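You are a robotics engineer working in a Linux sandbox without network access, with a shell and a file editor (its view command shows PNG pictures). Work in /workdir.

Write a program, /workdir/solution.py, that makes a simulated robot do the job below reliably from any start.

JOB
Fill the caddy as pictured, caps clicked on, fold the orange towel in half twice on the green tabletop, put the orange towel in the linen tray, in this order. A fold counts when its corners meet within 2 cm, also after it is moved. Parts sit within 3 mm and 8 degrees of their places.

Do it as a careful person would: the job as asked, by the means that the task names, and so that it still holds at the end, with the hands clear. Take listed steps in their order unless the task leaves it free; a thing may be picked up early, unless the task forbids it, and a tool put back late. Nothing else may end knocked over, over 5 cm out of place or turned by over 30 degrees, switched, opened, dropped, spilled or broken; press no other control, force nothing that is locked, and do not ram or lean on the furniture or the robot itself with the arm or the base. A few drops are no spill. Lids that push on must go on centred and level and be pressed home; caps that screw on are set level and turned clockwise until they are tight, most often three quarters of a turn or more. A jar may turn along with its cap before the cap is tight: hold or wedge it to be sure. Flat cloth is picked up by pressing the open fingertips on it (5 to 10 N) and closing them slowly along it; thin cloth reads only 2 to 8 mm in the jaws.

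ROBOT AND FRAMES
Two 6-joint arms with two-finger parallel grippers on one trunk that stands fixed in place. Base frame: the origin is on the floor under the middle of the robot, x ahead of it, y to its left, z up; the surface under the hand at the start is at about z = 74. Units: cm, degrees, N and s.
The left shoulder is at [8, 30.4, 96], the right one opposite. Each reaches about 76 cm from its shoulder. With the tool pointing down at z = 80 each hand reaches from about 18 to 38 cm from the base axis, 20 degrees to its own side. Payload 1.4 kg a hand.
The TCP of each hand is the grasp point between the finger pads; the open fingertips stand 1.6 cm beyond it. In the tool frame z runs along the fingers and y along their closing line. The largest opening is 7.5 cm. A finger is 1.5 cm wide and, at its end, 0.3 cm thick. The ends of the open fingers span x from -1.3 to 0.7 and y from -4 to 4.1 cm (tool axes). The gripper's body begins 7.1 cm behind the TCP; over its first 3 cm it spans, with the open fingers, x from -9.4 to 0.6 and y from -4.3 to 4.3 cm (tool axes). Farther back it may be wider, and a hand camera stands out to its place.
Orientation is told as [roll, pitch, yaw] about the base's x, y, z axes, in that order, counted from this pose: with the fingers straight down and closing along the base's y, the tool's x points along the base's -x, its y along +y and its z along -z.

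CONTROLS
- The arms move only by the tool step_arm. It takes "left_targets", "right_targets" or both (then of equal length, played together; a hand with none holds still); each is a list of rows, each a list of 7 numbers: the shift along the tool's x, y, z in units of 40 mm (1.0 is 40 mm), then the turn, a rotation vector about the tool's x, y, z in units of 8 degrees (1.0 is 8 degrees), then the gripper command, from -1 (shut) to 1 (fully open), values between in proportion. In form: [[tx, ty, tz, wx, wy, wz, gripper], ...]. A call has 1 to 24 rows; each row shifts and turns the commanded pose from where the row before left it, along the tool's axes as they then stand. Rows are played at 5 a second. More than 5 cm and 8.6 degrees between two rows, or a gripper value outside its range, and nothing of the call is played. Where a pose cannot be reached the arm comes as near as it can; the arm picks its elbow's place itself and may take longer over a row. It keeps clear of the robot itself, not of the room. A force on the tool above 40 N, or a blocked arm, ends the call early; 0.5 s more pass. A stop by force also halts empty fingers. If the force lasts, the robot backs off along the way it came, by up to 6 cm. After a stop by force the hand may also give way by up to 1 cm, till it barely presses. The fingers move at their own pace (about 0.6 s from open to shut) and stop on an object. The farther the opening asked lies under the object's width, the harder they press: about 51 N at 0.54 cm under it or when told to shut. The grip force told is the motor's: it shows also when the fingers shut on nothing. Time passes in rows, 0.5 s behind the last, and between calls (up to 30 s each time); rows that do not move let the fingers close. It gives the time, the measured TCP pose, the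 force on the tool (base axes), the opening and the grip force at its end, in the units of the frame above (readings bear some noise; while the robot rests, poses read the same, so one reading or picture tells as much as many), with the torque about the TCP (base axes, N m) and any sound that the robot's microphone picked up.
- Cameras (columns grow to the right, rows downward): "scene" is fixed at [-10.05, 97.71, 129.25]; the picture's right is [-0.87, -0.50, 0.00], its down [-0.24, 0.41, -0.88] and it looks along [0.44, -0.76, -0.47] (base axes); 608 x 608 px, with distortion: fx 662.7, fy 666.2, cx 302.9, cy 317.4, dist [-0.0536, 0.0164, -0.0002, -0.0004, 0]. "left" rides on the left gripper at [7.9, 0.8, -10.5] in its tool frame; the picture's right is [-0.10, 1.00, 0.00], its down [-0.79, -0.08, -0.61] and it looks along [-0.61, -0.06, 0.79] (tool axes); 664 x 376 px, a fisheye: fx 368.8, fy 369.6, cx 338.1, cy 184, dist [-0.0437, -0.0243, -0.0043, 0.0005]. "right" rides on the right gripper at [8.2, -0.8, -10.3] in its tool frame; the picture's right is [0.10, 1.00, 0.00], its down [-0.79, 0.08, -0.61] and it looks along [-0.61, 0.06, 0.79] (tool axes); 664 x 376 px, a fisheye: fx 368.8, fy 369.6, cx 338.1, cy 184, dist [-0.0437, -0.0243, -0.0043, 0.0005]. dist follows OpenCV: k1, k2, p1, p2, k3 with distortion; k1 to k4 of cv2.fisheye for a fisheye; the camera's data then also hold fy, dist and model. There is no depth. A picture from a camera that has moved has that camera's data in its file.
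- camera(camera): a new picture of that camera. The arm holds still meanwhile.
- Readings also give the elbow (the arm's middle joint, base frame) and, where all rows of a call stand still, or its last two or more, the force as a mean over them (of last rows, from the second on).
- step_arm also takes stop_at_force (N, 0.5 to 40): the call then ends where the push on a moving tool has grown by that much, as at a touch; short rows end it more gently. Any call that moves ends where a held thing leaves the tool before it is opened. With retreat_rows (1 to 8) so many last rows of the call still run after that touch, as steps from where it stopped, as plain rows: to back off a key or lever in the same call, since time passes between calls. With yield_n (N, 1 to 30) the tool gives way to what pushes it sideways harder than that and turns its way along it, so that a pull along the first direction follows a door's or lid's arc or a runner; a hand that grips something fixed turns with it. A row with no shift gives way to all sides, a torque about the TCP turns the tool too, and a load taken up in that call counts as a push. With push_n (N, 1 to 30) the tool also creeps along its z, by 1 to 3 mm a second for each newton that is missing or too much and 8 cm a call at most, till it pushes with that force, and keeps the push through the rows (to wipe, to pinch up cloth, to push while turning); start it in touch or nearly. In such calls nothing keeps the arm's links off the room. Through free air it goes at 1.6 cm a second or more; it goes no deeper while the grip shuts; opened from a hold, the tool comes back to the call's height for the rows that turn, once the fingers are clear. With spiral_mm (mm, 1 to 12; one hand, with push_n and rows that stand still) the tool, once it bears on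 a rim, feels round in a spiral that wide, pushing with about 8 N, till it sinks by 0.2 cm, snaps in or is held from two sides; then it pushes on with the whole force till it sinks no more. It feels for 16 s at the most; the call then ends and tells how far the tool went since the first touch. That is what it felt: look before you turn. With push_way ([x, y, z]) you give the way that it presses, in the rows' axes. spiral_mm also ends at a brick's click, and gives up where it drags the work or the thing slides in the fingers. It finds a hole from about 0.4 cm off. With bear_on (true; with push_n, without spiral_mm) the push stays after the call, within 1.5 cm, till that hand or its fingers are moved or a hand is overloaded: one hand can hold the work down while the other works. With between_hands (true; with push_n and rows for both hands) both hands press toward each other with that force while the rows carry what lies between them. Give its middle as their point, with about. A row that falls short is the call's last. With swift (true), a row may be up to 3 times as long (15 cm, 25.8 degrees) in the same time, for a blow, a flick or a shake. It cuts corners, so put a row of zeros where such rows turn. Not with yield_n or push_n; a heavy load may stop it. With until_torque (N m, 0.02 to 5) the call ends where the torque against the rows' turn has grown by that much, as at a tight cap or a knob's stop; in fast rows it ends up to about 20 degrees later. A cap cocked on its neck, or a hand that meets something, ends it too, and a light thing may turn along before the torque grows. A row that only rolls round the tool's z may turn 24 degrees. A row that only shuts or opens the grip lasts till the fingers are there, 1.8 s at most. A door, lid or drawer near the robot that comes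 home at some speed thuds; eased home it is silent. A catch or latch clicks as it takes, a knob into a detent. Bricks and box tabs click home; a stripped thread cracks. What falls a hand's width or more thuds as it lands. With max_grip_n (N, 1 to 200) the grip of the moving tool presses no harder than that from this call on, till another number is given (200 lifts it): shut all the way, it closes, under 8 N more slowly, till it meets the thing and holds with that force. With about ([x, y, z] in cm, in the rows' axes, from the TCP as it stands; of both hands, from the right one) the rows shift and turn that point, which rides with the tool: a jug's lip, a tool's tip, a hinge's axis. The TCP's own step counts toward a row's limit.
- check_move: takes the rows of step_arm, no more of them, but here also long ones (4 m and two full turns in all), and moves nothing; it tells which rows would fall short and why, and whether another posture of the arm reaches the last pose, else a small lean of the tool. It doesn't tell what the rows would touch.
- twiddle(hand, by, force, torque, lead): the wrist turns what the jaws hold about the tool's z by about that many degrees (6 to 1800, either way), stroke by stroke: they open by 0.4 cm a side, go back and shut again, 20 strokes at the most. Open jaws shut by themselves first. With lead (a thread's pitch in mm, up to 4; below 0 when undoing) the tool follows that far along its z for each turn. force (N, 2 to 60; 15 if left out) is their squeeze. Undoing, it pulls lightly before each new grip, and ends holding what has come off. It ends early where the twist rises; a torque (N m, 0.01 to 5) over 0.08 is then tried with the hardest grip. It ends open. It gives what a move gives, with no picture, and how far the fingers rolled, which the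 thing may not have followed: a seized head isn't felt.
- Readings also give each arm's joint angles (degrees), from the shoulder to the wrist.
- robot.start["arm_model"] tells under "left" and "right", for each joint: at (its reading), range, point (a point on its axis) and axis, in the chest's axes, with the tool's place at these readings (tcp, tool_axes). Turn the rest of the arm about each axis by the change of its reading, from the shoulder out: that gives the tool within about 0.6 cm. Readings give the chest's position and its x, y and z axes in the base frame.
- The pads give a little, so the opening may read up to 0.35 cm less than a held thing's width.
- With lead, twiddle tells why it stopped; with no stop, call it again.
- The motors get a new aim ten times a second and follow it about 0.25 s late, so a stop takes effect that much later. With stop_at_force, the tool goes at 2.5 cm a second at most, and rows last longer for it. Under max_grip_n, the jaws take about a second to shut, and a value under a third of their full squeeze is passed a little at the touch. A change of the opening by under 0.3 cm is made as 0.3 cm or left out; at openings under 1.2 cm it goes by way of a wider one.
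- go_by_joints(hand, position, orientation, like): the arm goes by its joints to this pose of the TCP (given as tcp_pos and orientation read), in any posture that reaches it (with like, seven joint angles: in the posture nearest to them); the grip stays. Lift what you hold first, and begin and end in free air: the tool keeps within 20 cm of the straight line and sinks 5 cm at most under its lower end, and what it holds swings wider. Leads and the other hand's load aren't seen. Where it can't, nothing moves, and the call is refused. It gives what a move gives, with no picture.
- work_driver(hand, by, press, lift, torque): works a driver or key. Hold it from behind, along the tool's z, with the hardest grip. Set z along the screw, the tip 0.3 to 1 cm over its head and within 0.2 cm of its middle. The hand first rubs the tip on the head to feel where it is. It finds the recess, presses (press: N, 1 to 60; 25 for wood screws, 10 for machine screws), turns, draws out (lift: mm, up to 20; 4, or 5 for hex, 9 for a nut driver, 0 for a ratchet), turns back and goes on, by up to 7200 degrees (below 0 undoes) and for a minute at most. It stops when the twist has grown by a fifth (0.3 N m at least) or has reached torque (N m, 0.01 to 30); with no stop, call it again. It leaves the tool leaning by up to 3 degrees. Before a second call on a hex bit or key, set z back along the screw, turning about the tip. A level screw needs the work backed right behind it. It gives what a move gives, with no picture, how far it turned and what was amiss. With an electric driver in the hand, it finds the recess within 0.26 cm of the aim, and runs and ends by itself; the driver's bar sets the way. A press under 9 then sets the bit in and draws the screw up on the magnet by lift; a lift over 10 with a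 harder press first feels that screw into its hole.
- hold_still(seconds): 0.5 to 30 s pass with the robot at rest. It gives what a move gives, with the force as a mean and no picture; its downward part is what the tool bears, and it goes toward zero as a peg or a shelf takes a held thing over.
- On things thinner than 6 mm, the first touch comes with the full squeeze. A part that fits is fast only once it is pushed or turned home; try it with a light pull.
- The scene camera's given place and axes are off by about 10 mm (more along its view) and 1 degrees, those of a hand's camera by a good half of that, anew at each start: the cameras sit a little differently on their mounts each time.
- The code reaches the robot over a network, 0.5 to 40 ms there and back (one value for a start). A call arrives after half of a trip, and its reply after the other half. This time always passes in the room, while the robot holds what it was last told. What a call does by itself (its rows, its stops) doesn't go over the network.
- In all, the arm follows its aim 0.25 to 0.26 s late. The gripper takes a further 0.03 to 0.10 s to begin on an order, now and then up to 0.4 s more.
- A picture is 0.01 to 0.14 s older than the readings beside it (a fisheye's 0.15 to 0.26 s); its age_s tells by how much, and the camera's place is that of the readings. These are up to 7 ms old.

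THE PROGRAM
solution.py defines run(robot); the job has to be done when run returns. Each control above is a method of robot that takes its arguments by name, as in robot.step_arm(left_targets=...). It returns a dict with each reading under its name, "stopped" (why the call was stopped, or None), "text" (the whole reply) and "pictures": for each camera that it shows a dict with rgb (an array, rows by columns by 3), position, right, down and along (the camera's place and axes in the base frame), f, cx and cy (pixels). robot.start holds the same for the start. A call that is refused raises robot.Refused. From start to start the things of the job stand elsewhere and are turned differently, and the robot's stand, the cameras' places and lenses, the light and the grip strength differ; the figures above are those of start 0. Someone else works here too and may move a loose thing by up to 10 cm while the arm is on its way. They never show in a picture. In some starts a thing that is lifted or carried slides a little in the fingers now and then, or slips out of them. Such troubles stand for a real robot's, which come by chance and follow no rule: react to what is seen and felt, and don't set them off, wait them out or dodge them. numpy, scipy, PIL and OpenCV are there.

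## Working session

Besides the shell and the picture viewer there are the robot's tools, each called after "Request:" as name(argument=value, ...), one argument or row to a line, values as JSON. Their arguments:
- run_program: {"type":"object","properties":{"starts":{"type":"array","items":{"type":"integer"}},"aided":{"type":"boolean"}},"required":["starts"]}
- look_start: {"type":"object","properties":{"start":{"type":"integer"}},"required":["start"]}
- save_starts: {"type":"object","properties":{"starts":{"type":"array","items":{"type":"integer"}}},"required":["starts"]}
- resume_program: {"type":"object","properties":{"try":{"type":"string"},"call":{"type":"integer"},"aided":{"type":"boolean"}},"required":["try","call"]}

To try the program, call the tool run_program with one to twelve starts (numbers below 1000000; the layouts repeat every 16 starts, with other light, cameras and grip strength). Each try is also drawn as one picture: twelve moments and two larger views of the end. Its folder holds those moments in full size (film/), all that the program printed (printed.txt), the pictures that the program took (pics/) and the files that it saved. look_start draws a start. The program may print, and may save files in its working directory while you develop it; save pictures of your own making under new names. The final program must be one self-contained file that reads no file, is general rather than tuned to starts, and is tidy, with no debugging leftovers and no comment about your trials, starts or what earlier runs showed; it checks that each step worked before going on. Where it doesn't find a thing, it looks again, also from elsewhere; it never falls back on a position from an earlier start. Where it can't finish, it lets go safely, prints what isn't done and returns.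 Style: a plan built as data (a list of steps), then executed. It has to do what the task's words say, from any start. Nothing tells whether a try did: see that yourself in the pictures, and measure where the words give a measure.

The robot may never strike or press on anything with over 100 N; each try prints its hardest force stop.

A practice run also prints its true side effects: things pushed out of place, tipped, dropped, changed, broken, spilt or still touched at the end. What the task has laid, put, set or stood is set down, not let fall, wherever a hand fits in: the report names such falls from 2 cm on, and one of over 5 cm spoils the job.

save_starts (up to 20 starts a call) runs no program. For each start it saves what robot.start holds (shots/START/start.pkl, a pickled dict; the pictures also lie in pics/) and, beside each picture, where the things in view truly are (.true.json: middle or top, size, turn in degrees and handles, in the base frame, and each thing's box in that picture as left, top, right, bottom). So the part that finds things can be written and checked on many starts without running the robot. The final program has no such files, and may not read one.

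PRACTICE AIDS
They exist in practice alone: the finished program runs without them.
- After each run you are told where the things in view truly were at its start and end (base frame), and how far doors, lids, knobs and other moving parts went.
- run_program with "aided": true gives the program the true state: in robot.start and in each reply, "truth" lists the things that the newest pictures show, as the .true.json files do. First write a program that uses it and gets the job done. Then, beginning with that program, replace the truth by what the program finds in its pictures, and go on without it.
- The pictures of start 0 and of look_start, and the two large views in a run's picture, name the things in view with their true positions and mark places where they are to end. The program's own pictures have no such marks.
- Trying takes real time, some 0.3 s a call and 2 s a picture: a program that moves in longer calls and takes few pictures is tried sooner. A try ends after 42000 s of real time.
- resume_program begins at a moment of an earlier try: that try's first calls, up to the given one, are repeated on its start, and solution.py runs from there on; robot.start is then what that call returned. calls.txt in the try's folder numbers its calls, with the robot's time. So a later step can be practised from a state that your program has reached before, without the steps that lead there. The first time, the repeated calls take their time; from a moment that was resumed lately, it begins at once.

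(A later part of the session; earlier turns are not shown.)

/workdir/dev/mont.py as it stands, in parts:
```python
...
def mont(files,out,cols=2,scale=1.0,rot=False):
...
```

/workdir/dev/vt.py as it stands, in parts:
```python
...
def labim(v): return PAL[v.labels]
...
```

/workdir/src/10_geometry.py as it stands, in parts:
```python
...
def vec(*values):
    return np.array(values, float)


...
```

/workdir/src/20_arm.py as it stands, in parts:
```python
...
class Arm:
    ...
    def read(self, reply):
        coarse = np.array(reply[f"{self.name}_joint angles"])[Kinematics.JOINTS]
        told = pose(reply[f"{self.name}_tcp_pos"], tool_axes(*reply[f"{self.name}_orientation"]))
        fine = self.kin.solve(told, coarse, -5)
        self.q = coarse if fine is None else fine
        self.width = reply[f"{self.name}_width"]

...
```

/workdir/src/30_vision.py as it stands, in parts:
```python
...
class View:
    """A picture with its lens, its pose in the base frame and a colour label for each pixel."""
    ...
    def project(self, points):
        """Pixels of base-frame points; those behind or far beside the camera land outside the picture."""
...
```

```bash
cd /workdir && cat src/30_vision.py src/35_things.py
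```

```text
# ---------------------------------------------------------------- pictures

OTHER, TABLE, BLUE, GREEN, PINK, ORANGE, YELLOW, WOOD, PALE, GREY, DARK, UNSEEN = range(12)
NOT_TABLE = (OTHER, YELLOW, WOOD, PALE, GREY, DARK)


class View:
    """A picture with its lens, its pose in the base frame and a colour label for each pixel."""

    def __init__(self, picture):
        self.rgb = np.asarray(picture["rgb"], np.float32)
        self.height, self.width = self.rgb.shape[:2]
        self.focal = vec(picture["f"], picture["fy"])
        self.centre = vec(picture["cx"], picture["cy"])
        self.dist = np.array(picture["dist"], float)
        self.fisheye = picture["model"] == "fisheye"
        self.pose = camera_pose(picture)
        self.labels = self.label_colours()

    def label_colours(self):
        """Colours are judged against the tabletop's, which takes out exposure and colour cast."""
        level = np.log(cv2.GaussianBlur(self.rgb, (0, 0), 0.7) + 8)
        red, blue, bright = level[..., 0] - level[..., 1], level[..., 2] - level[..., 1], level.max(axis=2)
        table = (red < -0.07) & (red > -0.45) & (blue < -0.03) & (blue > -0.45) & (bright > 4.2)
        usual = (-0.16, -0.21, 5.0)
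        if table.sum() > 4000:
            usual = [np.median(channel[table]) for channel in (red, blue, bright)]
        red, blue, bright = red - usual[0], blue - usual[1], bright - usual[2]
        shade = np.minimum(bright, 0)
        labels = np.full(red.shape, OTHER, np.uint8)
        neutral = (red > 0.08) & (red < 0.42) & (blue > -0.16) & (blue < 0.42)
        labels[neutral] = GREY
        labels[neutral & (bright > -0.3)] = PALE
        labels[(bright < -0.55) & (red > -0.05) & (red < 0.5) & (blue > -0.25)] = DARK
        labels[(red < 0.085) & (blue < 0.13) & (blue > -0.6)] = TABLE
        labels[(red > 0.15) & (blue < -0.2)] = WOOD
        labels[(bright < -1.05) | ((bright < -0.7) & (red > 0.085))] = DARK
        labels[(red > 0.1) & (red < 0.62) & (blue < -0.6 + 0.3 * shade)] = YELLOW
        labels[(red > 0.56 - 0.15 * shade) & (blue < 0.08)] = ORANGE
        labels[(red > 0.42 - 0.1 * shade) & (blue > 0.13)] = PINK
        labels[(red < 0.1) & (blue - 0.25 * red > 0.42)] = BLUE
        labels[(red < -0.1) & (blue < -0.1) & (red + blue < -0.42 + 0.65 * shade)] = GREEN
        self.bright, self.blue = bright, blue
        return labels

    @property
    def eye(self):
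        return self.pose[:3, 3]

    def project(self, points):
        """Pixels of base-frame points; those behind or far beside the camera land outside the picture."""
        local = (np.asarray(points, float) - self.eye) @ self.pose[:3, :3]
        radius = np.maximum(np.hypot(local[..., 0], local[..., 1]), 1e-9)
        angle = np.arctan2(radius, local[..., 2])
        k = self.dist
        if self.fisheye:
            a = angle * angle
            spread = np.where(angle < 1.15, angle * (1 + a * (k[0] + a * (k[1] + a * (k[2] + a * k[3])))), 2 * angle)
        else:
            a = np.tan(np.minimum(angle, 1.0)) ** 2
            spread = np.sqrt(a) * (1 + a * (k[0] + a * k[1]))
        return self.centre + self.focal * local[..., :2] * (spread / radius)[..., None]

    def rays(self, pixels):
        flat = (np.asarray(pixels, float) - self.centre) / self.focal
        spread = np.maximum(np.linalg.norm(flat, axis=-1), 1e-9)
        k, guess = self.dist, spread
        for _ in range(12):
            a = guess * guess
            grown = 1 + a * (k[0] + a * (k[1] + (a * (k[2] + a * k[3]) if self.fisheye else 0)))
            guess = np.minimum(spread / grown, 1.25)
        angle = guess if self.fisheye else np.arctan(guess)
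        local = np.concatenate([flat * (np.sin(angle) / spread)[..., None], np.cos(angle)[..., None]], axis=-1)
        return local @ self.pose[:3, :3].T

    def on_level(self, pixels, z):
        rays = self.rays(pixels)
        return self.eye + rays * ((z - self.eye[2]) / np.minimum(rays[..., 2], -1e-3))[..., None]

    def inside(self, pixels, border=0):
        u, v = pixels[..., 0], pixels[..., 1]
        within_lens = np.linalg.norm((pixels - self.centre) / self.focal, axis=-1) < 0.93
        return (u >= border) & (v >= border) & (u <= self.width - 1 - border) & (v <= self.height - 1 - border) & within_lens

    def labels_at(self, pixels):
        u = np.clip(np.rint(pixels[..., 0]), 0, self.width - 1).astype(int)
        v = np.clip(np.rint(pixels[..., 1]), 0, self.height - 1).astype(int)
        return np.where(self.inside(pixels), self.labels[v, u], UNSEEN)

    def sample(self, image, pixels):
        pixels = pixels.astype(np.float32)
        return cv2.remap(image, pixels[..., 0], pixels[..., 1], cv2.INTER_LINEAR, borderMode=cv2.BORDER_REPLICATE)

    def find_edges(self, pixels, normals, colours, reach, against_dark):
        """Along each normal, how far off the nearest place lies where the wanted colour ends (nan: none)."""
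        offsets = np.arange(-reach - 4, reach + 4.01, 0.5)
        lines = pixels[:, None] + offsets[None, :, None] * normals[:, None]
        labels = self.labels_at(lines)
        own = (colours[:, None] >> labels.astype(int)) & 1
        unknown = (labels == UNSEEN) | ((labels == DARK) & (own == 0) & (not against_dark))
        middle = np.arange(8, len(offsets) - 8)
        before = sum(own[:, middle - k] for k in (0, 1, 3, 5))
        after = sum(own[:, middle + k] | unknown[:, middle + k] for k in (3, 5, 7))
        ends = (before == 4) & (own[:, middle + 1] == 0) & (after == 0)
        nearest = middle[np.argmin(np.where(ends, np.abs(offsets[middle]), 1e3), axis=1)]
        window = np.arange(-6, 7)
        profile = self.sample(self.rgb, lines)[np.arange(len(pixels))[:, None], nearest[:, None] + window]
        change = profile[:, -2:].mean(axis=1) - profile[:, :2].mean(axis=1)
        slope = np.einsum("nkc,nc->nk", profile[:, 2:] - profile[:, :-2], unit(change))
        weight = np.maximum(slope - 0.4 * slope.max(axis=1, keepdims=True), 0)
        found = offsets[nearest] + 0.5 * (weight @ window[1:-1]) / np.maximum(weight.sum(axis=1), 1e-6)
        found[~ends.any(axis=1) | (np.linalg.norm(change, axis=1) < 12)] = np.nan
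        return found, ~unknown[:, len(offsets) // 2 + np.arange(-6, 7, 3)].any(axis=1)


# ---------------------------------------------------------------- shapes and their outlines

class Piece:
    """A convex solid whose outline shows in the given colours."""

    def __init__(self, corners, colours, spacing=0.3):
        self.corners = np.asarray(corners, float)
        self.colours = sum(1 << colour for colour in colours)
        hull = ConvexHull(self.corners)
        self.planes = np.unique(hull.equations.round(6), axis=0)
        self.middle = self.corners.mean(axis=0)
        self.radius = np.linalg.norm(self.corners - self.middle, axis=1).max()
        rows = []
        for face, (triangle, neighbours) in enumerate(zip(hull.simplices, hull.neighbors)):
            for k, other in enumerate(neighbours):
                first, second = hull.equations[face, :3], hull.equations[other, :3]
                if other > face and first @ second < 0.9999:
                    a, b = self.corners[np.delete(triangle, k)]
                    count = max(1, round(norm(b - a) / spacing))
                    rows += [(a + (b - a) * (i + 0.5) / count, unit(b - a), first, second) for i in range(count)]
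        self.points, self.tangents, self.first, self.second = np.array(rows).transpose(1, 0, 2)

    def entry(self, eye, rays):
        """Distance at which each ray enters the solid (inf: it misses), in the solid's frame."""
        gap = -(self.planes[:, :3] @ eye + self.planes[:, 3])
        rate = rays @ self.planes[:, :3].T
        reach = gap / np.where(np.abs(rate) < 1e-9, 1e-9, rate)
        enter = np.where(rate < 0, reach, -np.inf).max(axis=1)
        leave = np.where(rate >= 0, reach, np.inf).min(axis=1)
        return np.where((enter < leave) & (leave > 0), enter, np.inf)


def turned(profile, colours, at=(0, 0), sides=36):
    """A solid of revolution from (radius, height) pairs."""
    angles = np.arange(sides) * 2 * np.pi / sides
    return Piece([(at[0] + r * math.cos(a), at[1] + r * math.sin(a), z) for r, z in profile for a in angles], colours)


def block(size, low, colours, at=(0, 0), rounding=0.0, spacing=0.3):
    signs = np.array([(x, y, z) for x in (-1, 1) for y in (-1, 1) for z in (-1, 1)], float)
    bulge = unit(np.array([(x, y, z) for x in range(3) for y in range(3) for z in range(3) if max(x, y, z) == 2], float))
    corners = (np.array(size) / 2 - rounding + rounding * (bulge if rounding else bulge[:1]))[None] * signs[:, None]
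    return Piece(corners.reshape(-1, 3) + (at[0], at[1], low + size[2] / 2), colours, spacing)


def outline(view, shape, T, others=()):
    """The visible outline of a shape at pose T: points, their pixels, outward normals and colours."""
    eye = apply(inverse(T), view.eye)
    solids = [(piece, T) for piece in shape] + [(piece, place) for pieces, place in others for piece in pieces]
    found = []
    for piece in shape:
        if not piece.colours:
            continue
        sight = piece.points - eye
        rim = (np.einsum("ij,ij->i", piece.first, sight) < 0) != (np.einsum("ij,ij->i", piece.second, sight) < 0)
        out = unit(np.cross(piece.tangents[rim], sight[rim]))
        out *= np.sign(np.einsum("ij,ij->i", out, (piece.first + piece.second)[rim]))[:, None]
        points, out, along = apply(T, piece.points[rim]), out @ T[:3, :3].T, piece.tangents[rim] @ T[:3, :3].T
        depth = np.linalg.norm(points - view.eye, axis=1)
        rays = unit(points + out * (2.0 * depth / view.focal[0])[:, None] - view.eye)
        clear = np.ones(len(points), bool)
        for solid, place in solids:
            to_middle = apply(place, solid.middle) - view.eye
            near = np.linalg.norm(np.cross(rays, to_middle), axis=1) < solid.radius
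            if solid is not piece and near.any():
                hit = solid.entry(apply(inverse(place), view.eye), rays[near] @ place[:3, :3])
                clear[near] &= np.isinf(hit) if solid.colours & piece.colours or not solid.colours else hit > depth[near] - 0.4
        found.append((points[clear], out[clear], along[clear], np.full(clear.sum(), piece.colours)))
    points, out, along, colours = (np.concatenate(column) for column in zip(*found))
    pixels = view.project(points)
    normals = unit(view.project(points + 0.01 * along) - pixels)[:, ::-1] * (1, -1)
    normals *= np.sign(np.einsum("ij,ij->i", normals, view.project(points + 0.01 * out) - pixels))[:, None]
    shown = view.inside(pixels, 3)
    return points[shown], pixels[shown], normals[shown], colours[shown]


class Fit:
    """A shape's pose as a picture shows it, with how much of the outline bears it out."""

    def __init__(self, T, information=None, matched=0, share=0.0):
        self.pose, self.matched, self.share = T, matched, share
        self.information = np.zeros((6, 6)) if information is None else information

    def good(self, matched=20, share=0.55):
        return self.matched >= matched and self.share >= share


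def stiffness(shift, turn):
    """The weight of a prior from its spreads: cm along, and degrees about, the base's axes."""
    return np.diag(1 / np.r_[np.broadcast_to(shift, 3), np.radians(np.broadcast_to(turn, 3))] ** 2)


def fit_outline(view, shape, start, prior, others=(), reach=12, against_dark=False, centre=None):
    """Move a shape from its start pose until its outline lies on the picture's colour edges."""
    T, centre = start, start if centre is None else centre
    fit = Fit(start)
    for span in [reach, reach] + [s for s in (24, 12, 6, 6) if s < reach] + [3, 3]:
        points, pixels, normals, colours = outline(view, shape, T, others)
        if len(points) < 6:
            return Fit(start)
        off, visible = view.find_edges(pixels, normals, colours, span, against_dark)
        seen = np.isfinite(off)
        if seen.sum() < 6:
            return Fit(start)
        points, pixels, normals, off = points[seen], pixels[seen], normals[seen], off[seen]
        rate = np.stack([np.einsum("ij,ij->i", view.project(points + 0.01 * axis) - pixels, normals) for axis in np.eye(3)], 1) / 0.01
        J = np.hstack([rate, np.cross(points - T[:3, 3], rate)])
        step, pull = np.zeros(6), prior @ difference(centre, T)
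        for width in (span / 2, span / 3, span / 5, span / 5):
            weight = 1 / (1 + ((off - J @ step) / width) ** 2) ** 2 / max(width, 0.8) ** 2
            information = J.T @ (J * weight[:, None])
            step = np.linalg.solve(information + prior, J.T @ (weight * off) + pull)
        T = nudged(T, step)
        matched = int((np.abs(off - J @ step) < 1.3).sum())
        fit = Fit(T, information, matched, matched / max(matched, visible.sum(), 1))
    return fit



# ---------------------------------------------------------------- the things of the job

WHITE = (PALE, GREY)
FLOOR = 0.8
RING_Y = {BLUE: 7.19, GREEN: 0.98, PINK: -5.23}
RING_X = 3.3


def bottle_shape(colour):
    return [turned([(1.85, 0), (1.89, 0.05), (1.89, 3.3)], [colour]),
            turned([(1.92, 3.3), (1.92, 7.08)], [PALE]),
            turned([(1.89, 7.08), (1.89, 7.71), (1.31, 8.48)], [colour]),
            turned([(1.34, 8.8), (1.34, 9.04)], [colour]),
            turned([(0.89, 8.48), (0.89, 10.04), (0.76, 10.2)], [colour])]


def cap_shape(colour):
    return [turned([(1.35, 0), (1.35, 1.87), (1.23, 2.0)], [colour])]


MUG = [turned([(2.15, 0), (2.47, 6.95), (2.42, 7.0)], [YELLOW])]
SOAP = [block((3.4, 5.0, 2.17), 0, WHITE, rounding=0.51)]
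CADDY = [block((12.37, 21.6, 0.585), FLOOR - 0.585, WHITE, rounding=0.29),
         turned([(2.65, FLOOR), (2.65, 2.37)], WHITE, (-3.0, 7.77)),
         block((4.15, 5.7, 0.87), FLOOR, WHITE, (-3.17, 1.63)),
         block((3.15, 7.15, 0.87), FLOOR, WHITE, (-3.17, -5.06)),
         block((3.45, 1.0, 1.22), FLOOR, WHITE, (3.23, -9.7))]
CADDY += [turned([(2.365, FLOOR), (2.365, 3.37)], [colour], (RING_X, y)) for colour, y in RING_Y.items()]
```

```bash
cd /workdir && cat dev/rig0.py dev/e6.py dev/vt.py dev/a19.py dev/a21.py dev/mont.py truth_all.py; python3 truth_all.py | head -80
```

```text
import time,pickle
np.set_printoptions(suppress=True,linewidth=200,precision=2)
class Rig0:
    def __init__(s,robot):
        s.r=robot;s.last=robot.start;s.log=[]
        import os
        if 'arm_model' in robot.start: am=robot.start['arm_model']
        s.am=am
        s.k={h:Kinematics(am[h],vec(0,0,96)) for h in HANDS}
        s.cmd={h:s.pose(h) for h in HANDS}
        s.grip={h:(1.0 if s.last[h+'_width']>0.9 else -1.0) for h in HANDS}
    def q(s,h): return np.array(s.last[h+'_joint angles'])[Kinematics.JOINTS]
    def pose(s,h): return pose(s.last[h+'_tcp_pos'],tool_axes(*s.last[h+'_orientation']))
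    def sync(s,h,T=None):
        T=s.cmd[h] if T is None else T
        s.last=s.r.go_by_joints(hand=h,position=T[:3,3].tolist(),orientation=tool_angles(T[:3,:3]).tolist());s.cmd[h]=T
    def go(s,g=None,step=3.0,turn=6.0,hold=0,joints=False,quiet=False,**kw):
        tg={h:kw.pop(h) for h in HANDS if h in kw}
        tg={h:(T if isinstance(T,np.ndarray) and T.shape==(4,4) else pose(T[:3],tool_axes(*T[3:]) if len(T)>3 else s.cmd[h][:3,:3])) for h,T in tg.items()}
        n=1
        for h,T in tg.items():
            d=difference(T,s.cmd[h]);n=max(n,math.ceil(norm(d[:3])/step),math.ceil(np.degrees(norm(d[3:]))/turn))
        rows={};paths={}
        for h,T in tg.items():
            q=s.q(h);P=[s.cmd[h]]
            if joints:
                qa=s.k[h].solve(s.cmd[h],q,0);qb=s.k[h].solve(T,q)
                if qb is None: raise Trouble(f'unreachable {h} {T[:3,3]}')
                P+=[s.k[h].forward(qa+(qb-qa)*(i+1)/n) for i in range(n)]
            else:
              for i in range(n):
                P.append(blend(s.cmd[h],T,(i+1)/n));q=s.k[h].solve(P[-1],q,0.3)
                if q is None: raise Trouble(f'unreachable {h} {P[-1][:3,3]} {tool_angles(P[-1][:3,:3])}')
            P+=[T]*hold
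            g0=s.grip[h];g1=g0 if g is None else g
            gs=np.r_[np.linspace(g0,g1,n+1)[1:],[g1]*hold]
            rows[h]=[[*map(float,(inverse(a)@b)[:3,3]/4),*map(float,np.degrees(rotvec(a[:3,:3].T@b[:3,:3]))/8),float(x)] for a,b,x in zip(P,P[1:],gs)]
            s.grip[h]=g1;paths[h]=P
        t=time.time()
        for i in range(0,n+hold,24):
            s.last=s.r.step_arm(**{h+'_targets':r[i:i+24] for h,r in rows.items()},**kw)
            if s.last['stopped']: break
        for h,T in tg.items():
            now=s.pose(h)
            if s.last['stopped']:
                a=paths[h][0];d=T[:3,3]-a[:3,3];f=np.clip((now[:3,3]-a[:3,3])@d/max(d@d,1e-9),0,1);s.cmd[h]=blend(a,T,f)
            else: s.cmd[h]=T
            e=difference(now,s.cmd[h])
            if not quiet: print(f"t={s.last['t']} {h[0]}",now[:3,3],'err',e[:3],'F',s.last[h+'_force'],'w',s.last[h+'_width'],f'rt{time.time()-t:.1f}',(s.last['stopped'] or '')[:70],s.last.get('sound',''))
        return s.last
    def pic(s,c):
        r=s.r.camera(camera=c);r['read']={a:v for a,v in s.last.items() if a not in('pictures','truth')};r['cam']=c;s.log.append(r);return r
    def truth(s,name):
        for r in [s.last]+s.log[::-1]+[s.r.start]:
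            for t in r.get('truth',[]):
                if t['name']==name: return t
    def towel(s):
        t=s.pic('scene');t=[x for x in t['truth'] if x['name']=='orange towel']
        if t: print('   towel',t[0]['own_corners'],t[0]['top_z'],t[0]['lies_open']);return np.array(t[0]['own_corners'])
    def save(s): pickle.dump((s.am,s.log),open('log.pkl','wb'))
def run(robot):
    b=Rig0(robot)
    try: experiment(b,robot)
    except Trouble as e: print('TROUBLE',e)
    finally: b.save()
def experiment(b,robot):
    P=[]
    # A: pictures of the left gripper from the right camera
    b.go(left=[38,14,98,0,0,0],right=[33,-16,106,0,-50,80],joints=True,hold=3)
    for yaw,g in ((0,1),(0,-1),(45,-1),(90,-1),(90,0),(90,1),(-45,1),(-90,1),(-90,0),(-90,-1)):
        b.go(left=[38,14,98,0,0,yaw],hold=4,g=g,quiet=True);b.pic('right');b.pic('scene');b.pic('left')
    b.go(left=[38,14,98,0,0,0],quiet=True)
    b.go(right=[30,-30,100,0,-15,0],joints=True)
    # B: pressing
    def note(tag):
        r=b.last;P.append(dict(tag=tag,cmd=b.cmd['left'].copy(),read={a:v for a,v in r.items() if a not in('pictures','truth')}))
    for x,y,pitch,yaw in ((36,3,0,-30),(38,3,-25,-30),(56,48,-25,20)):
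        b.go(left=[x,y,92,0,pitch,yaw],joints=True,g=-1,quiet=True)
        for dx,dy,dz in ((0,0,2),(0,0,0),(0,0,-1),(0,0,-2),(0,0,-3),(0,0,-4.5),(0,0,-6),(1,0,-6),(-1,0,-6),(0,1,-6),(0,-1,-6),(0,0,-6),(0,0,-8),(0,0,-6),(0,0,-3),(0,0,-1),(0,0,2)):
            b.go(left=[x+dx,y+dy,75.6+dz],step=0.7 if dz<2 else 3,hold=3);note((x,y,pitch,dx,dy,dz))
            if b.last['stopped']: break
            if (dx,dy) == (0,0) and dz in(0,-3,-6,-8): b.pic('left')
        b.go(left=[x,y,92],quiet=True);b.sync('left')
    pickle.dump(P,open('press.pkl','wb'))
    # C: views of the caddy
    rng=np.random.default_rng(1);n=0
    b.go(left=[50,30,94,0,-10,0],joints=True,g=1)
    while n<30:
        p=vec(rng.uniform(25,62),rng.uniform(0,55),rng.uniform(90,98))
        az=bearing(vec(70,26,0)-p)+rng.uniform(-25,25)
        T=pose(p,tool_axes(rng.uniform(-8,8),rng.uniform(-30,0),az))
        if b.k['left'].solve(T,b.q('left'),3) is None or abs(az)>75: continue
        b.go(left=T,joints=True,hold=3,quiet=True);b.pic('left');n+=1
    b.go(left=[30,45,100,0,-10,0],joints=True)
    n=0
    while n<24:
        p=vec(rng.uniform(30,58),rng.uniform(-25,10),rng.uniform(90,100))
        az=bearing(vec(62,26,0)-p)+rng.uniform(-25,25)
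        T=pose(p,tool_axes(rng.uniform(-8,8),rng.uniform(-30,0),az))
        if b.k['right'].solve(T,b.q('right'),3) is None or abs(az)>95: continue
        b.go(right=T,joints=True,hold=3,quiet=True);b.pic('right');n+=1
import sys,pickle,time
sys.path.insert(0,'/workdir/dev')
import glob
for f in sorted(glob.glob('/workdir/src/[1-3]*.py')): exec(compile(open(f).read(),f,'exec'))
from mont import mont
np.set_printoptions(suppress=True,linewidth=200,precision=2)
PAL=np.array([[255,0,255],[110,150,110],[255,80,0],[0,200,0],[180,120,255],[0,120,255],[0,255,255],[30,70,120],[255,255,255],[140,140,140],[20,20,20],[0,0,0]],np.uint8)
def labim(v): return PAL[v.labels]
def draw(v,items,zoom=1,crop=None,im=None,edges=False):
    im=np.ascontiguousarray(v.rgb[...,::-1].astype(np.uint8)) if im is None else im
    im=cv2.resize(im,None,fx=zoom,fy=zoom,interpolation=cv2.INTER_CUBIC);allp=[]
    for shape,T in items:
        P,u,n,c=outline(v,shape,T);allp.append(u)
        for x in u: cv2.circle(im,tuple(np.rint(((x+.5)*zoom-.5)*16).astype(int)),int(6+4*min(zoom,3)),(0,0,255),-1,cv2.LINE_AA,4)
        if edges and len(u):
            off,_=v.find_edges(u,n,c,3,True)
            for x in (u+off[:,None]*n)[np.isfinite(off)]: cv2.circle(im,tuple(np.rint(((x+.5)*zoom-.5)*16).astype(int)),14,(255,255,0),-1,cv2.LINE_AA,4)
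    if crop is not None:
        c=np.vstack(allp).mean(0) if len(np.vstack(allp)) else v.centre
        im=cv2.getRectSubPix(im,(int(crop[0]*zoom),int(crop[1]*zoom)),tuple(map(float,np.rint(c*zoom))))
    return im[::-1,::-1].copy() if v.fisheye else im
from scipy.spatial import cKDTree
def calibrate(make,d,free,V,T,prior=None,its=5,dark=False,first=24,minm=60,pw=3.0,others=None):
    """fit dims d[free] of shape make(d) over views V with free poses T"""
    d=dict(d);prior=stiffness(3,10) if prior is None else prior;d0=dict(d);T0=list(T);n=len(free)
    for it in range(its):
        S=make(d);SS=[make({**d,k:d[k]+0.02}) for k in free];H=np.zeros((n,n));g=np.zeros(n);rs=[];fs=[]
        for k,v in enumerate(V):
            ot=others[k] if others else ()
            f=fit_outline(v,S,T[k],prior,ot,reach=first if it==0 else 6,against_dark=dark,centre=T0[k]);T[k]=f.pose;fs.append(f)
            if not f.good(minm,0.4): continue
            P,u,nn,c=outline(v,S,T[k],ot);off,_=v.find_edges(u,nn,c,3,dark);ok=np.abs(off)<1.5;P,u,nn,off,c=P[ok],u[ok],nn[ok],off[ok],c[ok]
            rate=np.stack([np.einsum("ij,ij->i",v.project(P+0.01*a)-u,nn) for a in np.eye(3)],1)/0.01
            D=[]
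            for s2 in SS:
                _,u2,n2,c2=outline(v,s2,T[k],ot);dist,j=cKDTree(np.c_[u2,n2*15,c2]).query(np.c_[u,nn*15,c])
                e=np.einsum('ij,ij->i',u2[j]-u,unit(n2[j]+nn));D.append(np.where((np.abs(e)<1.2)&(dist<8),e,0)/0.02)
            J=np.hstack([rate,np.cross(P-T[k][:3,3],rate),np.array(D).T]);A=J.T@J;b=J.T@off
            A[:6,:6]+=prior*0.6;b[:6]+=0.6*prior@difference(T0[k],T[k]);K=A[6:,:6]@np.linalg.inv(A[:6,:6])
            H+=A[6:,6:]-K@A[:6,6:];g+=b[6:]-K@b[:6];rs.append(off)
        st=np.linalg.solve(H+pw*np.eye(n),g+pw*np.array([d0[k]-d[k] for k in free]))
        for k,x in zip(free,st): d[k]+=x
        if it>=its-2: print({k:round(float(d[k]),3) for k in free},'rms %.3f'%np.concatenate(rs).std(),len(rs))
    return d,fs
exec(open('dev/vt.py').read())
from scipy.optimize import least_squares
def grav(K,q):
    now,p,a=K.chain(q)
    masses=[(1.2,(p[1]+p[2])/2,1),(1.0,(p[2]+p[3])/2,2),(.45,(p[3]+p[4])/2,3),(.4,p[5],4),(.7,apply(now,(-4,0,-9)),5)]
    return np.array([sum(m*9.8*(np.cross(c-p[j],-UP)@a[j])/100 for m,c,k in masses if k>=j) for j in range(6)])
for fn,h in(('k13','left'),('k7left','left'),('k7right','right')):
    am,D=pickle.load(open(f'v/{fn}.pkl','rb'));K=Kinematics(am[h],vec(0,0,96))
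    if fn=='k13': D=D[:44]
    for d in D: d['q']=K.solve(d['Tr'],d['q'],0);d['g']=grav(K,d['q']);d['M']=inverse(d['Tr'])@d['vp'];d['s']=np.sign(d['q']-d['qp'])
    qm=np.mean([d['q'] for d in D],0)
    for name,sg in(('offs',dict(o=2)),('offs+grav',dict(o=2,g=.3)),('offs+scale',dict(o=2,s=.03)),('o+g+s',dict(o=2,g=.3,s=.03)),('o+g+s+back',dict(o=2,g=.3,s=.03,b=.3)),('o+g+s+b+q',dict(o=2,g=.3,s=.03,b=.3,q=3e-4))):
        keys=list(sg)
        def model(x,d):
            f=dict(o=1,g=d['g'],s=d['q']-qm,b=d['s'],q=(d['q']-qm)**2)
            dq=sum(x[6+6*i:12+6*i]*sg[k]*f[k] for i,k in enumerate(keys))
            cam=K.forward(d['q']+dq)@nudged(d['M'],x[:6]*np.r_[[.35]*3,[np.radians(.4)]*3])
            return difference(cam@inverse(d['vp'])@d['fp'],d['C'])
        def res(x):
            return np.concatenate([x]+[model(x,d)/np.r_[.08,.08,.08,np.radians([.35,.35,.2])] for d in D])
        r=least_squares(res,np.zeros(6+6*len(keys)),loss='soft_l1',f_scale=2)
        E=np.array([model(r.x,d) for d in D]);E[:,3:]=np.degrees(E[:,3:])
        print(fn,name,'rms',1.48*np.median(np.abs(E),0),'mount',r.x[:3]*.35,r.x[3:6]*.4)
        for i,k in enumerate(keys): print('      ',k,(r.x[6+6*i:12+6*i]*sg[k]).round(3).tolist())
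exec(open('dev/vt.py').read())
V=[];T=[];names=[]
for i in range(16):
    s=pickle.load(open(f'shots/{i}/start.pkl','rb'))
    for h in HANDS:
        v=View(s['pictures'][h]);Tr=pose(s[h+'_tcp_pos'],tool_axes(*s[h+'_orientation']))
        v.pose=inverse(Tr)@v.pose;V.append(v);T.append(np.eye(4));names.append((i,h))
        if i<4: print(h,v.pose[:3,3],v.pose[:3,2],v.pose[:3,0],s[h+'_width'])
def fingers(d,w=7.5):
    S=[]
    for s in(1,-1):
        lv=[(1.6+d['dz'],d['xf0'],d['xb0'],d['t0']),(d['zk'],d['xf'],d['xbk'],d['tk']),(-3.0,d['xf'],d['xb4'],d['t4'])]
        ring=lambda z,xf,xb,t:[(xf,s*w/2,z),(xf,s*(w/2+t),z),(xb,s*w/2,z),(xb,s*(w/2+.15),z)]
        S.append(Piece(ring(*lv[0])+ring(*lv[1]),[DARK,GREY],0.15));S.append(Piece(ring(*lv[1])+ring(*lv[2]),[DARK,GREY],0.15))
        S.append(Piece(ring(-2.9,d['xf']+.1,d['xb4']-.1,d['t4']+.1)+ring(-7,1,-9,3),[]))
    return S
d=dict(dz=0,xf0=.6,xb0=-.6,t0=.2,zk=-.8,xf=.6,xbk=-2.7,tk=.6,xb4=-4.9,t4=1.35)
d,fs=calibrate(fingers,d,list(d),V,T,its=10,first=40,minm=40,pw=10,prior=stiffness(.55,.6),dark=True)
for n,f in zip(names,fs): print(n,f.pose[:3,3],np.degrees(rotvec(f.pose[:3,:3])),f.matched,round(f.share,2))
print(np.mean([f.pose[:3,3] for f in fs if f.good(40,.5)],0),np.std([f.pose[:3,3] for f in fs if f.good(40,.5)],0))
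mont([draw(v,[(fingers(d),t)],2,(300,150),edges=True) for v,t in list(zip(V,T))[:12]],'v/a.png',3,1)
import sys,cv2,numpy as np
def mont(files,out,cols=2,scale=1.0,rot=False):
    ims=[]
    for f in files:
        im=cv2.imread(f) if isinstance(f,str) else f
        if rot: im=im[::-1,::-1].copy()
        im=cv2.resize(im,None,fx=scale,fy=scale,interpolation=cv2.INTER_CUBIC if scale>1 else cv2.INTER_AREA)
        if isinstance(f,str): cv2.putText(im,f.split('/')[-1][:-4],(3,12),0,0.4,(0,255,255),1)
        ims.append(im)
    h=max(i.shape[0] for i in ims);w=max(i.shape[1] for i in ims)
    rows=(len(ims)+cols-1)//cols
    M=np.zeros((h*rows,w*cols,3),np.uint8)
    for k,im in enumerate(ims): M[k//cols*h:k//cols*h+im.shape[0],k%cols*w:k%cols*w+im.shape[1]]=im
    cv2.imwrite(out,M)
if __name__=='__main__':
    mont(sys.argv[5:],sys.argv[1],int(sys.argv[2]),float(sys.argv[3]),sys.argv[4]=='r')
import json,pickle,glob
for i in range(16):
    th={}
    for f in glob.glob(f'shots/{i}/pics/*.true.json'):
        for t in json.load(open(f))['things']: th[t['name']]=t
    s=pickle.load(open(f'shots/{i}/start.pkl','rb'))
    print(i,'L',s['left_tcp_pos'],s['left_orientation'],'R',s['right_tcp_pos'],s['right_orientation'])
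    o=[]
    for n,t in th.items():
        if n=='orange towel': print('   towel',t['centre'],t['own_corners'],t['top_z'],t['lies_open']); continue
        c=t.get('centre',t.get('top'))
        if n=='kit basket': continue
        o.append(f"{n.replace('bottle','b').replace('shower ','')}:{c[0]:.0f},{c[1]:.0f}"+(f"/{t['yaw']:.0f}" if any(k in n for k in('soap','brush','coin','holder','caddy','tray','tabletop')) else '')+(f" t{t['tilt']}" if t.get('tilt') else '')+(f" z{c[2]}" if 'top' in t else ''))
    print('   ',' | '.join(sorted(o)))
0 L [31.52, 36.66, 102.96] [0.6, -0.5, -0.9] R [30.78, -30.03, 102.96] [-0.9, -0.9, 0.9]
   towel [40.3, -12.3, 76.0] [[39.9, -6.4, 74.2], [48.2, -20.5, 74.3], [40.5, -25.2, 75.0], [33.3, 2.5, 74.3]] 79.9 0.26
    blue b cap:29,12 | caddy:45,36/-90 | coin:28,24/-100 t10 | conditioner b:22,31 | gel b:37,20 | green b cap:44,18 | green tabletop:47,-1/90 z74.0 | guest soap:34,50/-88 | linen tray:37,-36/-98 | pink b cap:28,37 | shampoo b:19,57 | small nail brush:27,50/32 | token holder:28,24/-100 | tooth mug:19,41
1 L [27.55, 28.39, 100.77] [0.3, -0.1, -0.1] R [27.29, -1.69, 95.84] [-0.3, -0.3, 0.3]
   towel [41.3, -12.2, 76.1] [[37.8, -7.5, 74.2], [52.2, -15.1, 74.3], [48.3, -23.4, 74.8], [29.3, -4.9, 74.3]] 80.3 0.26
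    blue b cap:22,11 | caddy:50,36/-90 | coin:33,28/-115 t10 | conditioner b:29,45 | gel b:41,54 | green b cap:39,44 | green tabletop:52,-1/90 z74.0 | guest soap:22,43/-174 | pink b cap:54,19 | shampoo b:28,36 | small nail brush:29,56/31 | token holder:33,28/-115 | tooth mug:33,11
2 L [34.98, 18.59, 95.92] [0.5, -0.4, 0.0] R [32.16, -9.04, 95.87] [-0.2, -0.4, 0.4]
   towel [43.0, -15.5, 76.2] [[39.0, -11.4, 74.2], [54.1, -17.4, 74.3], [50.9, -25.7, 75.2], [30.7, -9.9, 74.3]] 80.4 0.25
    blue b cap:34,43 | caddy:50,26/-90 | coin:45,12/-110 t10 | conditioner b:24,22 | gel b:42,-1 | green b cap:36,17 | green tabletop:52,-11/90 z74.0 | guest soap:34,8/158 | leaflet:71,22 | pink b cap:28,29 | shampoo b:30,37 | small nail brush:38,32/124 | token holder:46,12/-110 | tooth mug:32,50
3 L [28.63, 17.3, 98.49] [0.3, -0.2, -0.3] R [31.19, -11.89, 95.9] [0.1, -0.2, 0.4]
   towel [49.4, -18.9, 76.1] [[45.7, -14.4, 74.2], [60.3, -21.5, 74.3], [56.8, -29.7, 74.9], [37.4, -12.3, 74.3]] 80.2 0.25
    blue b cap:22,32 | caddy:50,26/-90 | coin:31,18/-92 t10 | conditioner b:23,6 | gel b:31,25 | green b cap:22,27 | green tabletop:52,-11/90 z74.0 | guest soap:31,37/-88 | linen tray:37,-48/-92 | pink b cap:33,11 | shampoo b:38,28 | small nail brush:21,41/-54 | token holder:31,18/-92 | tooth mug:50,48
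4 L [35.35, 17.36, 95.89] [-0.3, 0.1, -0.2] R [30.95, -12.28, 95.91] [0.8, 0.0, 0.2]
   towel [44.5, -6.0, 76.1] [[42.2, -0.8, 74.2], [54.1, -11.9, 74.3], [48.3, -18.4, 74.7], [35.1, 3.6, 74.3]] 80.9 0.25
    blue b cap:48,16 | caddy:55,32/-90 | coin:51,10/-77 t10 | conditioner b:30,26 | gel b:33,45 | green b cap:40,39 | green tabletop:57,-6/90 z74.0 | guest soap:32,8/63 | linen tray:51,-46/-71 | pink b cap:36,20 | shampoo b:28,18 | small nail brush:46,48/119 | token holder:51,10/-77 | tooth mug:30,38
5 L [18.16, 53.48, 98.87] [1.1, 0.4, 0.5] R [27.18, -0.28, 95.91] [0.7, 0.2, 0.4]
   towel [50.1, -6.4, 76.1] [[49.3, -0.8, 74.2], [58.5, -14.3, 74.3], [51.1, -19.2, 75.3], [43.6, 4.9, 74.3]] 80.3 0.26
    blue b cap:49,57 | coin:42,29/-113 t10 | conditioner b:43,18 | gel b:40,39 | green b cap:35,31 | green tabletop:57,4/90 z74.0 | guest soap:34,63/-150 | linen tray:40,-38/-92 | pink b cap:30,40 | shampoo b:41,49 | small nail brush:27,22/-50 | token holder:43,29/-113 | tooth mug:33,52
6 L [25.05, 10.44, 101.13] [-0.6, 0.3, -0.3] R [32.02, -9.09, 95.91] [0.6, 0.1, 0.2]
   towel [48.7, -17.5, 76.1] [[46.1, -12.3, 74.2], [58.8, -22.5, 74.3], [53.4, -29.6, 75.1], [37.9, -8.0, 74.3]] 80.2 0.25
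    blue b cap:36,14 | caddy:50,22/-90 | coin:27,7/-86 t10 | conditioner b:34,22 | gel b:28,-0 | green b cap:36,33 | guest soap:30,38/-67 | leaflet:70,11 | pink b cap:45,0 | shampoo b:25,28 | small nail brush:26,16/-87 | token holder:27,7/-86 | tooth mug:46,38
7 L [35.31, 18.04, 95.89] [0.3, -0.5, -0.1] R [26.84, -5.61, 98.14] [0.1, -0.4, 0.2]
   towel [54.8, -13.9, 76.1] [[54.0, -8.1, 74.2], [63.0, -21.8, 74.3], [55.5, -26.9, 75.0], [47.4, -3.0, 74.3]] 80.1 0.25
    blue b cap:35,15 | caddy:60,26/-90 | coin:50,6/-66 t10 | conditioner b:42,34 | gel b:34,44 | green b cap:50,35 | green tabletop:62,-11/90 z74.0 | guest soap:44,20/107 | pink b cap:52,-0 | shampoo b:32,37 | small nail brush:48,43/-40 | token holder:51,6/-66 | tooth mug:37,25
8 L [33.82, 20.7, 98.03] [0.3, -0.4, 0.0] R [27.01, -2.64, 95.8] [-0.1, 0.4, 0.4]
   towel [51.4, -10.7, 76.1] [[48.0, -6.0, 74.2], [62.2, -13.9, 74.3], [58.1, -21.9, 75.0], [38.0, -2.1, 74.3]] 80.4 0.25
    blue b cap:43,50 | caddy:55,32/-90 | coin:43,13/-114 t10 | conditioner b:34,29 | gel b:23,18 | green b cap:37,51 | green tabletop:57,-6/90 z74.0 | guest soap:30,36/-139 | pink b cap:32,16 | shampoo b:35,7 | small nail brush:41,34/108 | token holder:43,13/-114 | tooth mug:29,47
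9 L [28.75, 16.43, 99.11] [0.2, 1.1, -0.1] R [26.89, -3.93, 95.91] [0.6, 0.1, 0.3]
   towel [52.8, -15.2, 76.1] [[53.4, -9.4, 74.2], [59.2, -24.7, 74.3], [51.0, -27.8, 75.4], [49.1, -2.6, 74.3]] 80.0 0.25
    blue b cap:34,47 | caddy:60,32/-90 | coin:41,10/-120 t10 | conditioner b:36,6 | gel b:48,30 | green b cap:60,49 | green tabletop:62,-6/90 z74.0 | guest soap:33,34/139 | pink b cap:41,50 | shampoo b:40,44 | small nail brush:60,14/-20 | token holder:42,10/-120 | tooth mug:33,24
10 L [28.05, 56.98, 95.98] [0.9, 0.0, 0.2] R [26.67, -4.96, 95.92] [0.5, 0.3, 0.3]
   towel [48.4, -9.9, 76.1] [[48.3, -4.1, 74.2], [55.8, -18.5, 74.3], [48.0, -22.5, 75.4], [42.1, 5.3, 74.3]] 80.3 0.26
    blue b cap:47,60 | caddy:60,36/-90 | coin:34,15/-91 t10 | conditioner b:34,22 | gel b:36,39 | green b cap:45,29 | green tabletop:62,-1/90 z74.0 | guest soap:46,39/-144 | pink b cap:44,10 | shampoo b:44,16 | small nail brush:35,50/8 | token holder:34,15/-91 | tooth mug:48,50
11 L [32.06, 23.01, 99.82] [-0.5, -0.2, 0.1] R [26.9, -5.0, 95.85] [-0.1, -0.3, 0.2]
   towel [47.4, -17.4, 76.1] [[45.8, -11.9, 74.2], [56.9, -23.9, 74.3], [50.2, -29.9, 75.2], [38.7, -7.2, 74.3]] 80.3 0.26
    blue b cap:59,9 | caddy:60,32/-90 | coin:52,10/-72 t10 | conditioner b:52,47 | gel b:33,52 | green b cap:45,10 | green tabletop:62,-6/90 z74.0 | guest soap:36,43/121 | pink b cap:32,33 | shampoo b:30,26 | small nail brush:44,23/-88 | token holder:53,10/-72 | tooth mug:40,32
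12 L [31.8, 10.34, 95.97] [0.3, -0.4, -0.3] R [34.72, -18.87, 95.87] [-0.3, -0.2, 0.2]
   towel [40.5, -23.9, 76.1] [[37.6, -18.9, 74.2], [50.9, -28.2, 74.3], [46.0, -35.7, 75.1], [27.9, -13.4, 74.3]] 80.1 0.26
    blue b cap:22,24 | caddy:50,22/-90 | coin:47,2/-109 t10 | conditioner b:23,44 | gel b:22,31 | green b cap:25,17 | green tabletop:52,-16/90 z74.0 | guest soap:30,36/-178 | leaflet:71,19 | pink b cap:53,41 | shampoo b:28,-6 | small nail brush:37,-1/174 | token holder:47,2/-109 | tooth mug:36,24
13 L [31.52, 28.55, 95.96] [0.3, -0.5, 0.0] R [27.09, -2.33, 95.88] [0.6, 0.2, 0.4]
   towel [49.5, -11.0, 76.0] [[45.7, -6.5, 74.2], [60.5, -13.2, 74.3], [57.0, -21.7, 74.6], [37.1, -4.6, 74.3]] 80.1 0.26
    blue b cap:27,36 | caddy:55,36/-90 | coin:38,24/-57 t10 | conditioner b:37,51 | gel b:47,10 | green b cap:30,30 | green tabletop:57,-1/90 z74.0 | guest soap:37,33/-106 | linen tray:43,-33/-92 | pink b cap:34,45 | shampoo b:37,59 | small nail brush:45,52/-83 | token holder:38,25/-57 | tooth mug:36,10
14 L [36.91, 30.25, 95.87] [0.5, 0.1, -0.7] R [27.16, 0.54, 97.9] [0.3, 0.3, 0.4]
   towel [45.5, -6.3, 76.1] [[43.7, -0.8, 74.2], [54.9, -12.7, 74.3], [48.3, -18.8, 75.2], [37.2, 3.9, 74.3]] 80.3 0.26
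    blue b cap:23,54 | caddy:45,36/-90 | coin:28,15/-54 t10 | conditioner b:28,46 | gel b:35,35 | green b cap:27,40 | green tabletop:47,-1/90 z74.0 | guest soap:26,34/-32 | leaflet:67,34 | pink b cap:35,26 | shampoo b:21,9 | small nail brush:27,24/-105 | token holder:28,15/-54 | tooth mug:43,57
15 L [27.15, 19.32, 102.79] [-0.6, 0.1, 0.0] R [25.83, -8.43, 99.28] [0.5, 0.2, 0.2]
   towel [44.2, -14.5, 76.1] [[42.1, -9.2, 74.2], [54.1, -20.2, 74.3], [48.1, -26.5, 75.5], [35.1, -5.1, 74.3]] 80.3 0.25
    blue b cap:29,12 | caddy:50,32/-90 | coin:37,20/-89 t10 | conditioner b:40,50 | gel b:27,47 | green b cap:52,3 | green tabletop:52,-6/90 z74.0 | guest soap:27,4/-59 | pink b cap:36,14 | shampoo b:39,38 | small nail brush:26,24/-86 | token holder:38,20/-89 | tooth mug:30,37
```

View /workdir/start0/pics/000_scene.png

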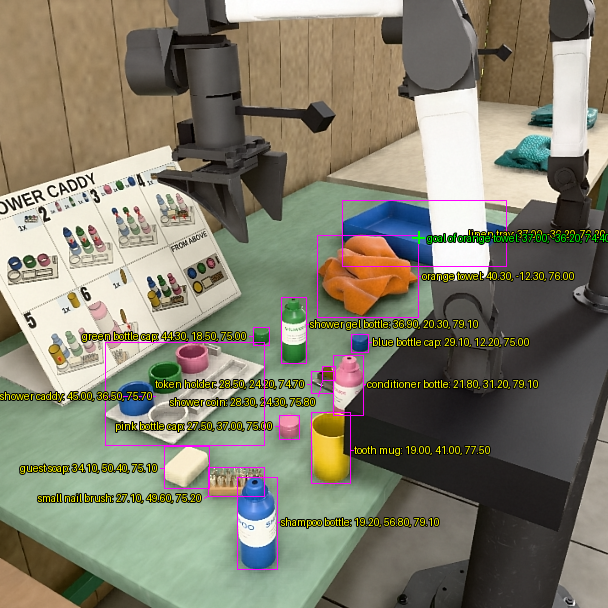

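```bash
cd /workdir && cat > dev/b1.py <<'E'
exec(open('dev/vt.py').read())
am,L=pickle.load(open('runs/007_start13/log.pkl','rb'))
ims=[]
for i in (18,19,20,21,22,38,39):
    p=L[i]['pictures']['left'];v=View(p)
    tr={t['name']:t for t in L[i].get('truth',[])}
    n='shower coin' if i<30 else 'small nail brush'
    t=tr[n];c=np.array(t['centre'])
    if i in(18,38): print(t,tr.get('token holder'))
    b=t.get('box');u=v.project(c) if b is None else vec((b[0]+b[2])/2,(b[1]+b[3])/2)
    for im in (v.rgb[...,::-1].astype(np.uint8),labim(v)):
        ims.append(cv2.resize(cv2.getRectSubPix(np.ascontiguousarray(im),(190,150),tuple(map(float,np.rint(u)))),None,fx=2,fy=2,interpolation=cv2.INTER_CUBIC)[::-1,::-1].copy())
mont(ims,'v/a.png',4,1)
E
python3 dev/b1.py
```

```text
{'name': 'shower coin', 'centre': [38.3, 24.5, 75.8], 'size': [0.3, 2.6, 2.6], 'yaw': -57.0, 'tilt': 10, 'foot_top_z': [74.3, 77.3]} {'name': 'token holder', 'centre': [38.5, 24.6, 74.7], 'size': [3.0, 4.0, 1.4], 'yaw': -57.0, 'tilt': 0, 'foot_top_z': [74.0, 75.4]}
{'name': 'small nail brush', 'centre': [45.2, 51.9, 75.2], 'size': [6.4, 2.4, 2.5], 'yaw': -83.0, 'tilt': 0, 'foot_top_z': [74.0, 76.5]} {'name': 'token holder', 'centre': [38.3, 24.4, 74.7], 'size': [3.0, 4.0, 1.4], 'yaw': -57.0, 'tilt': 0, 'foot_top_z': [74.0, 75.4]}
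```

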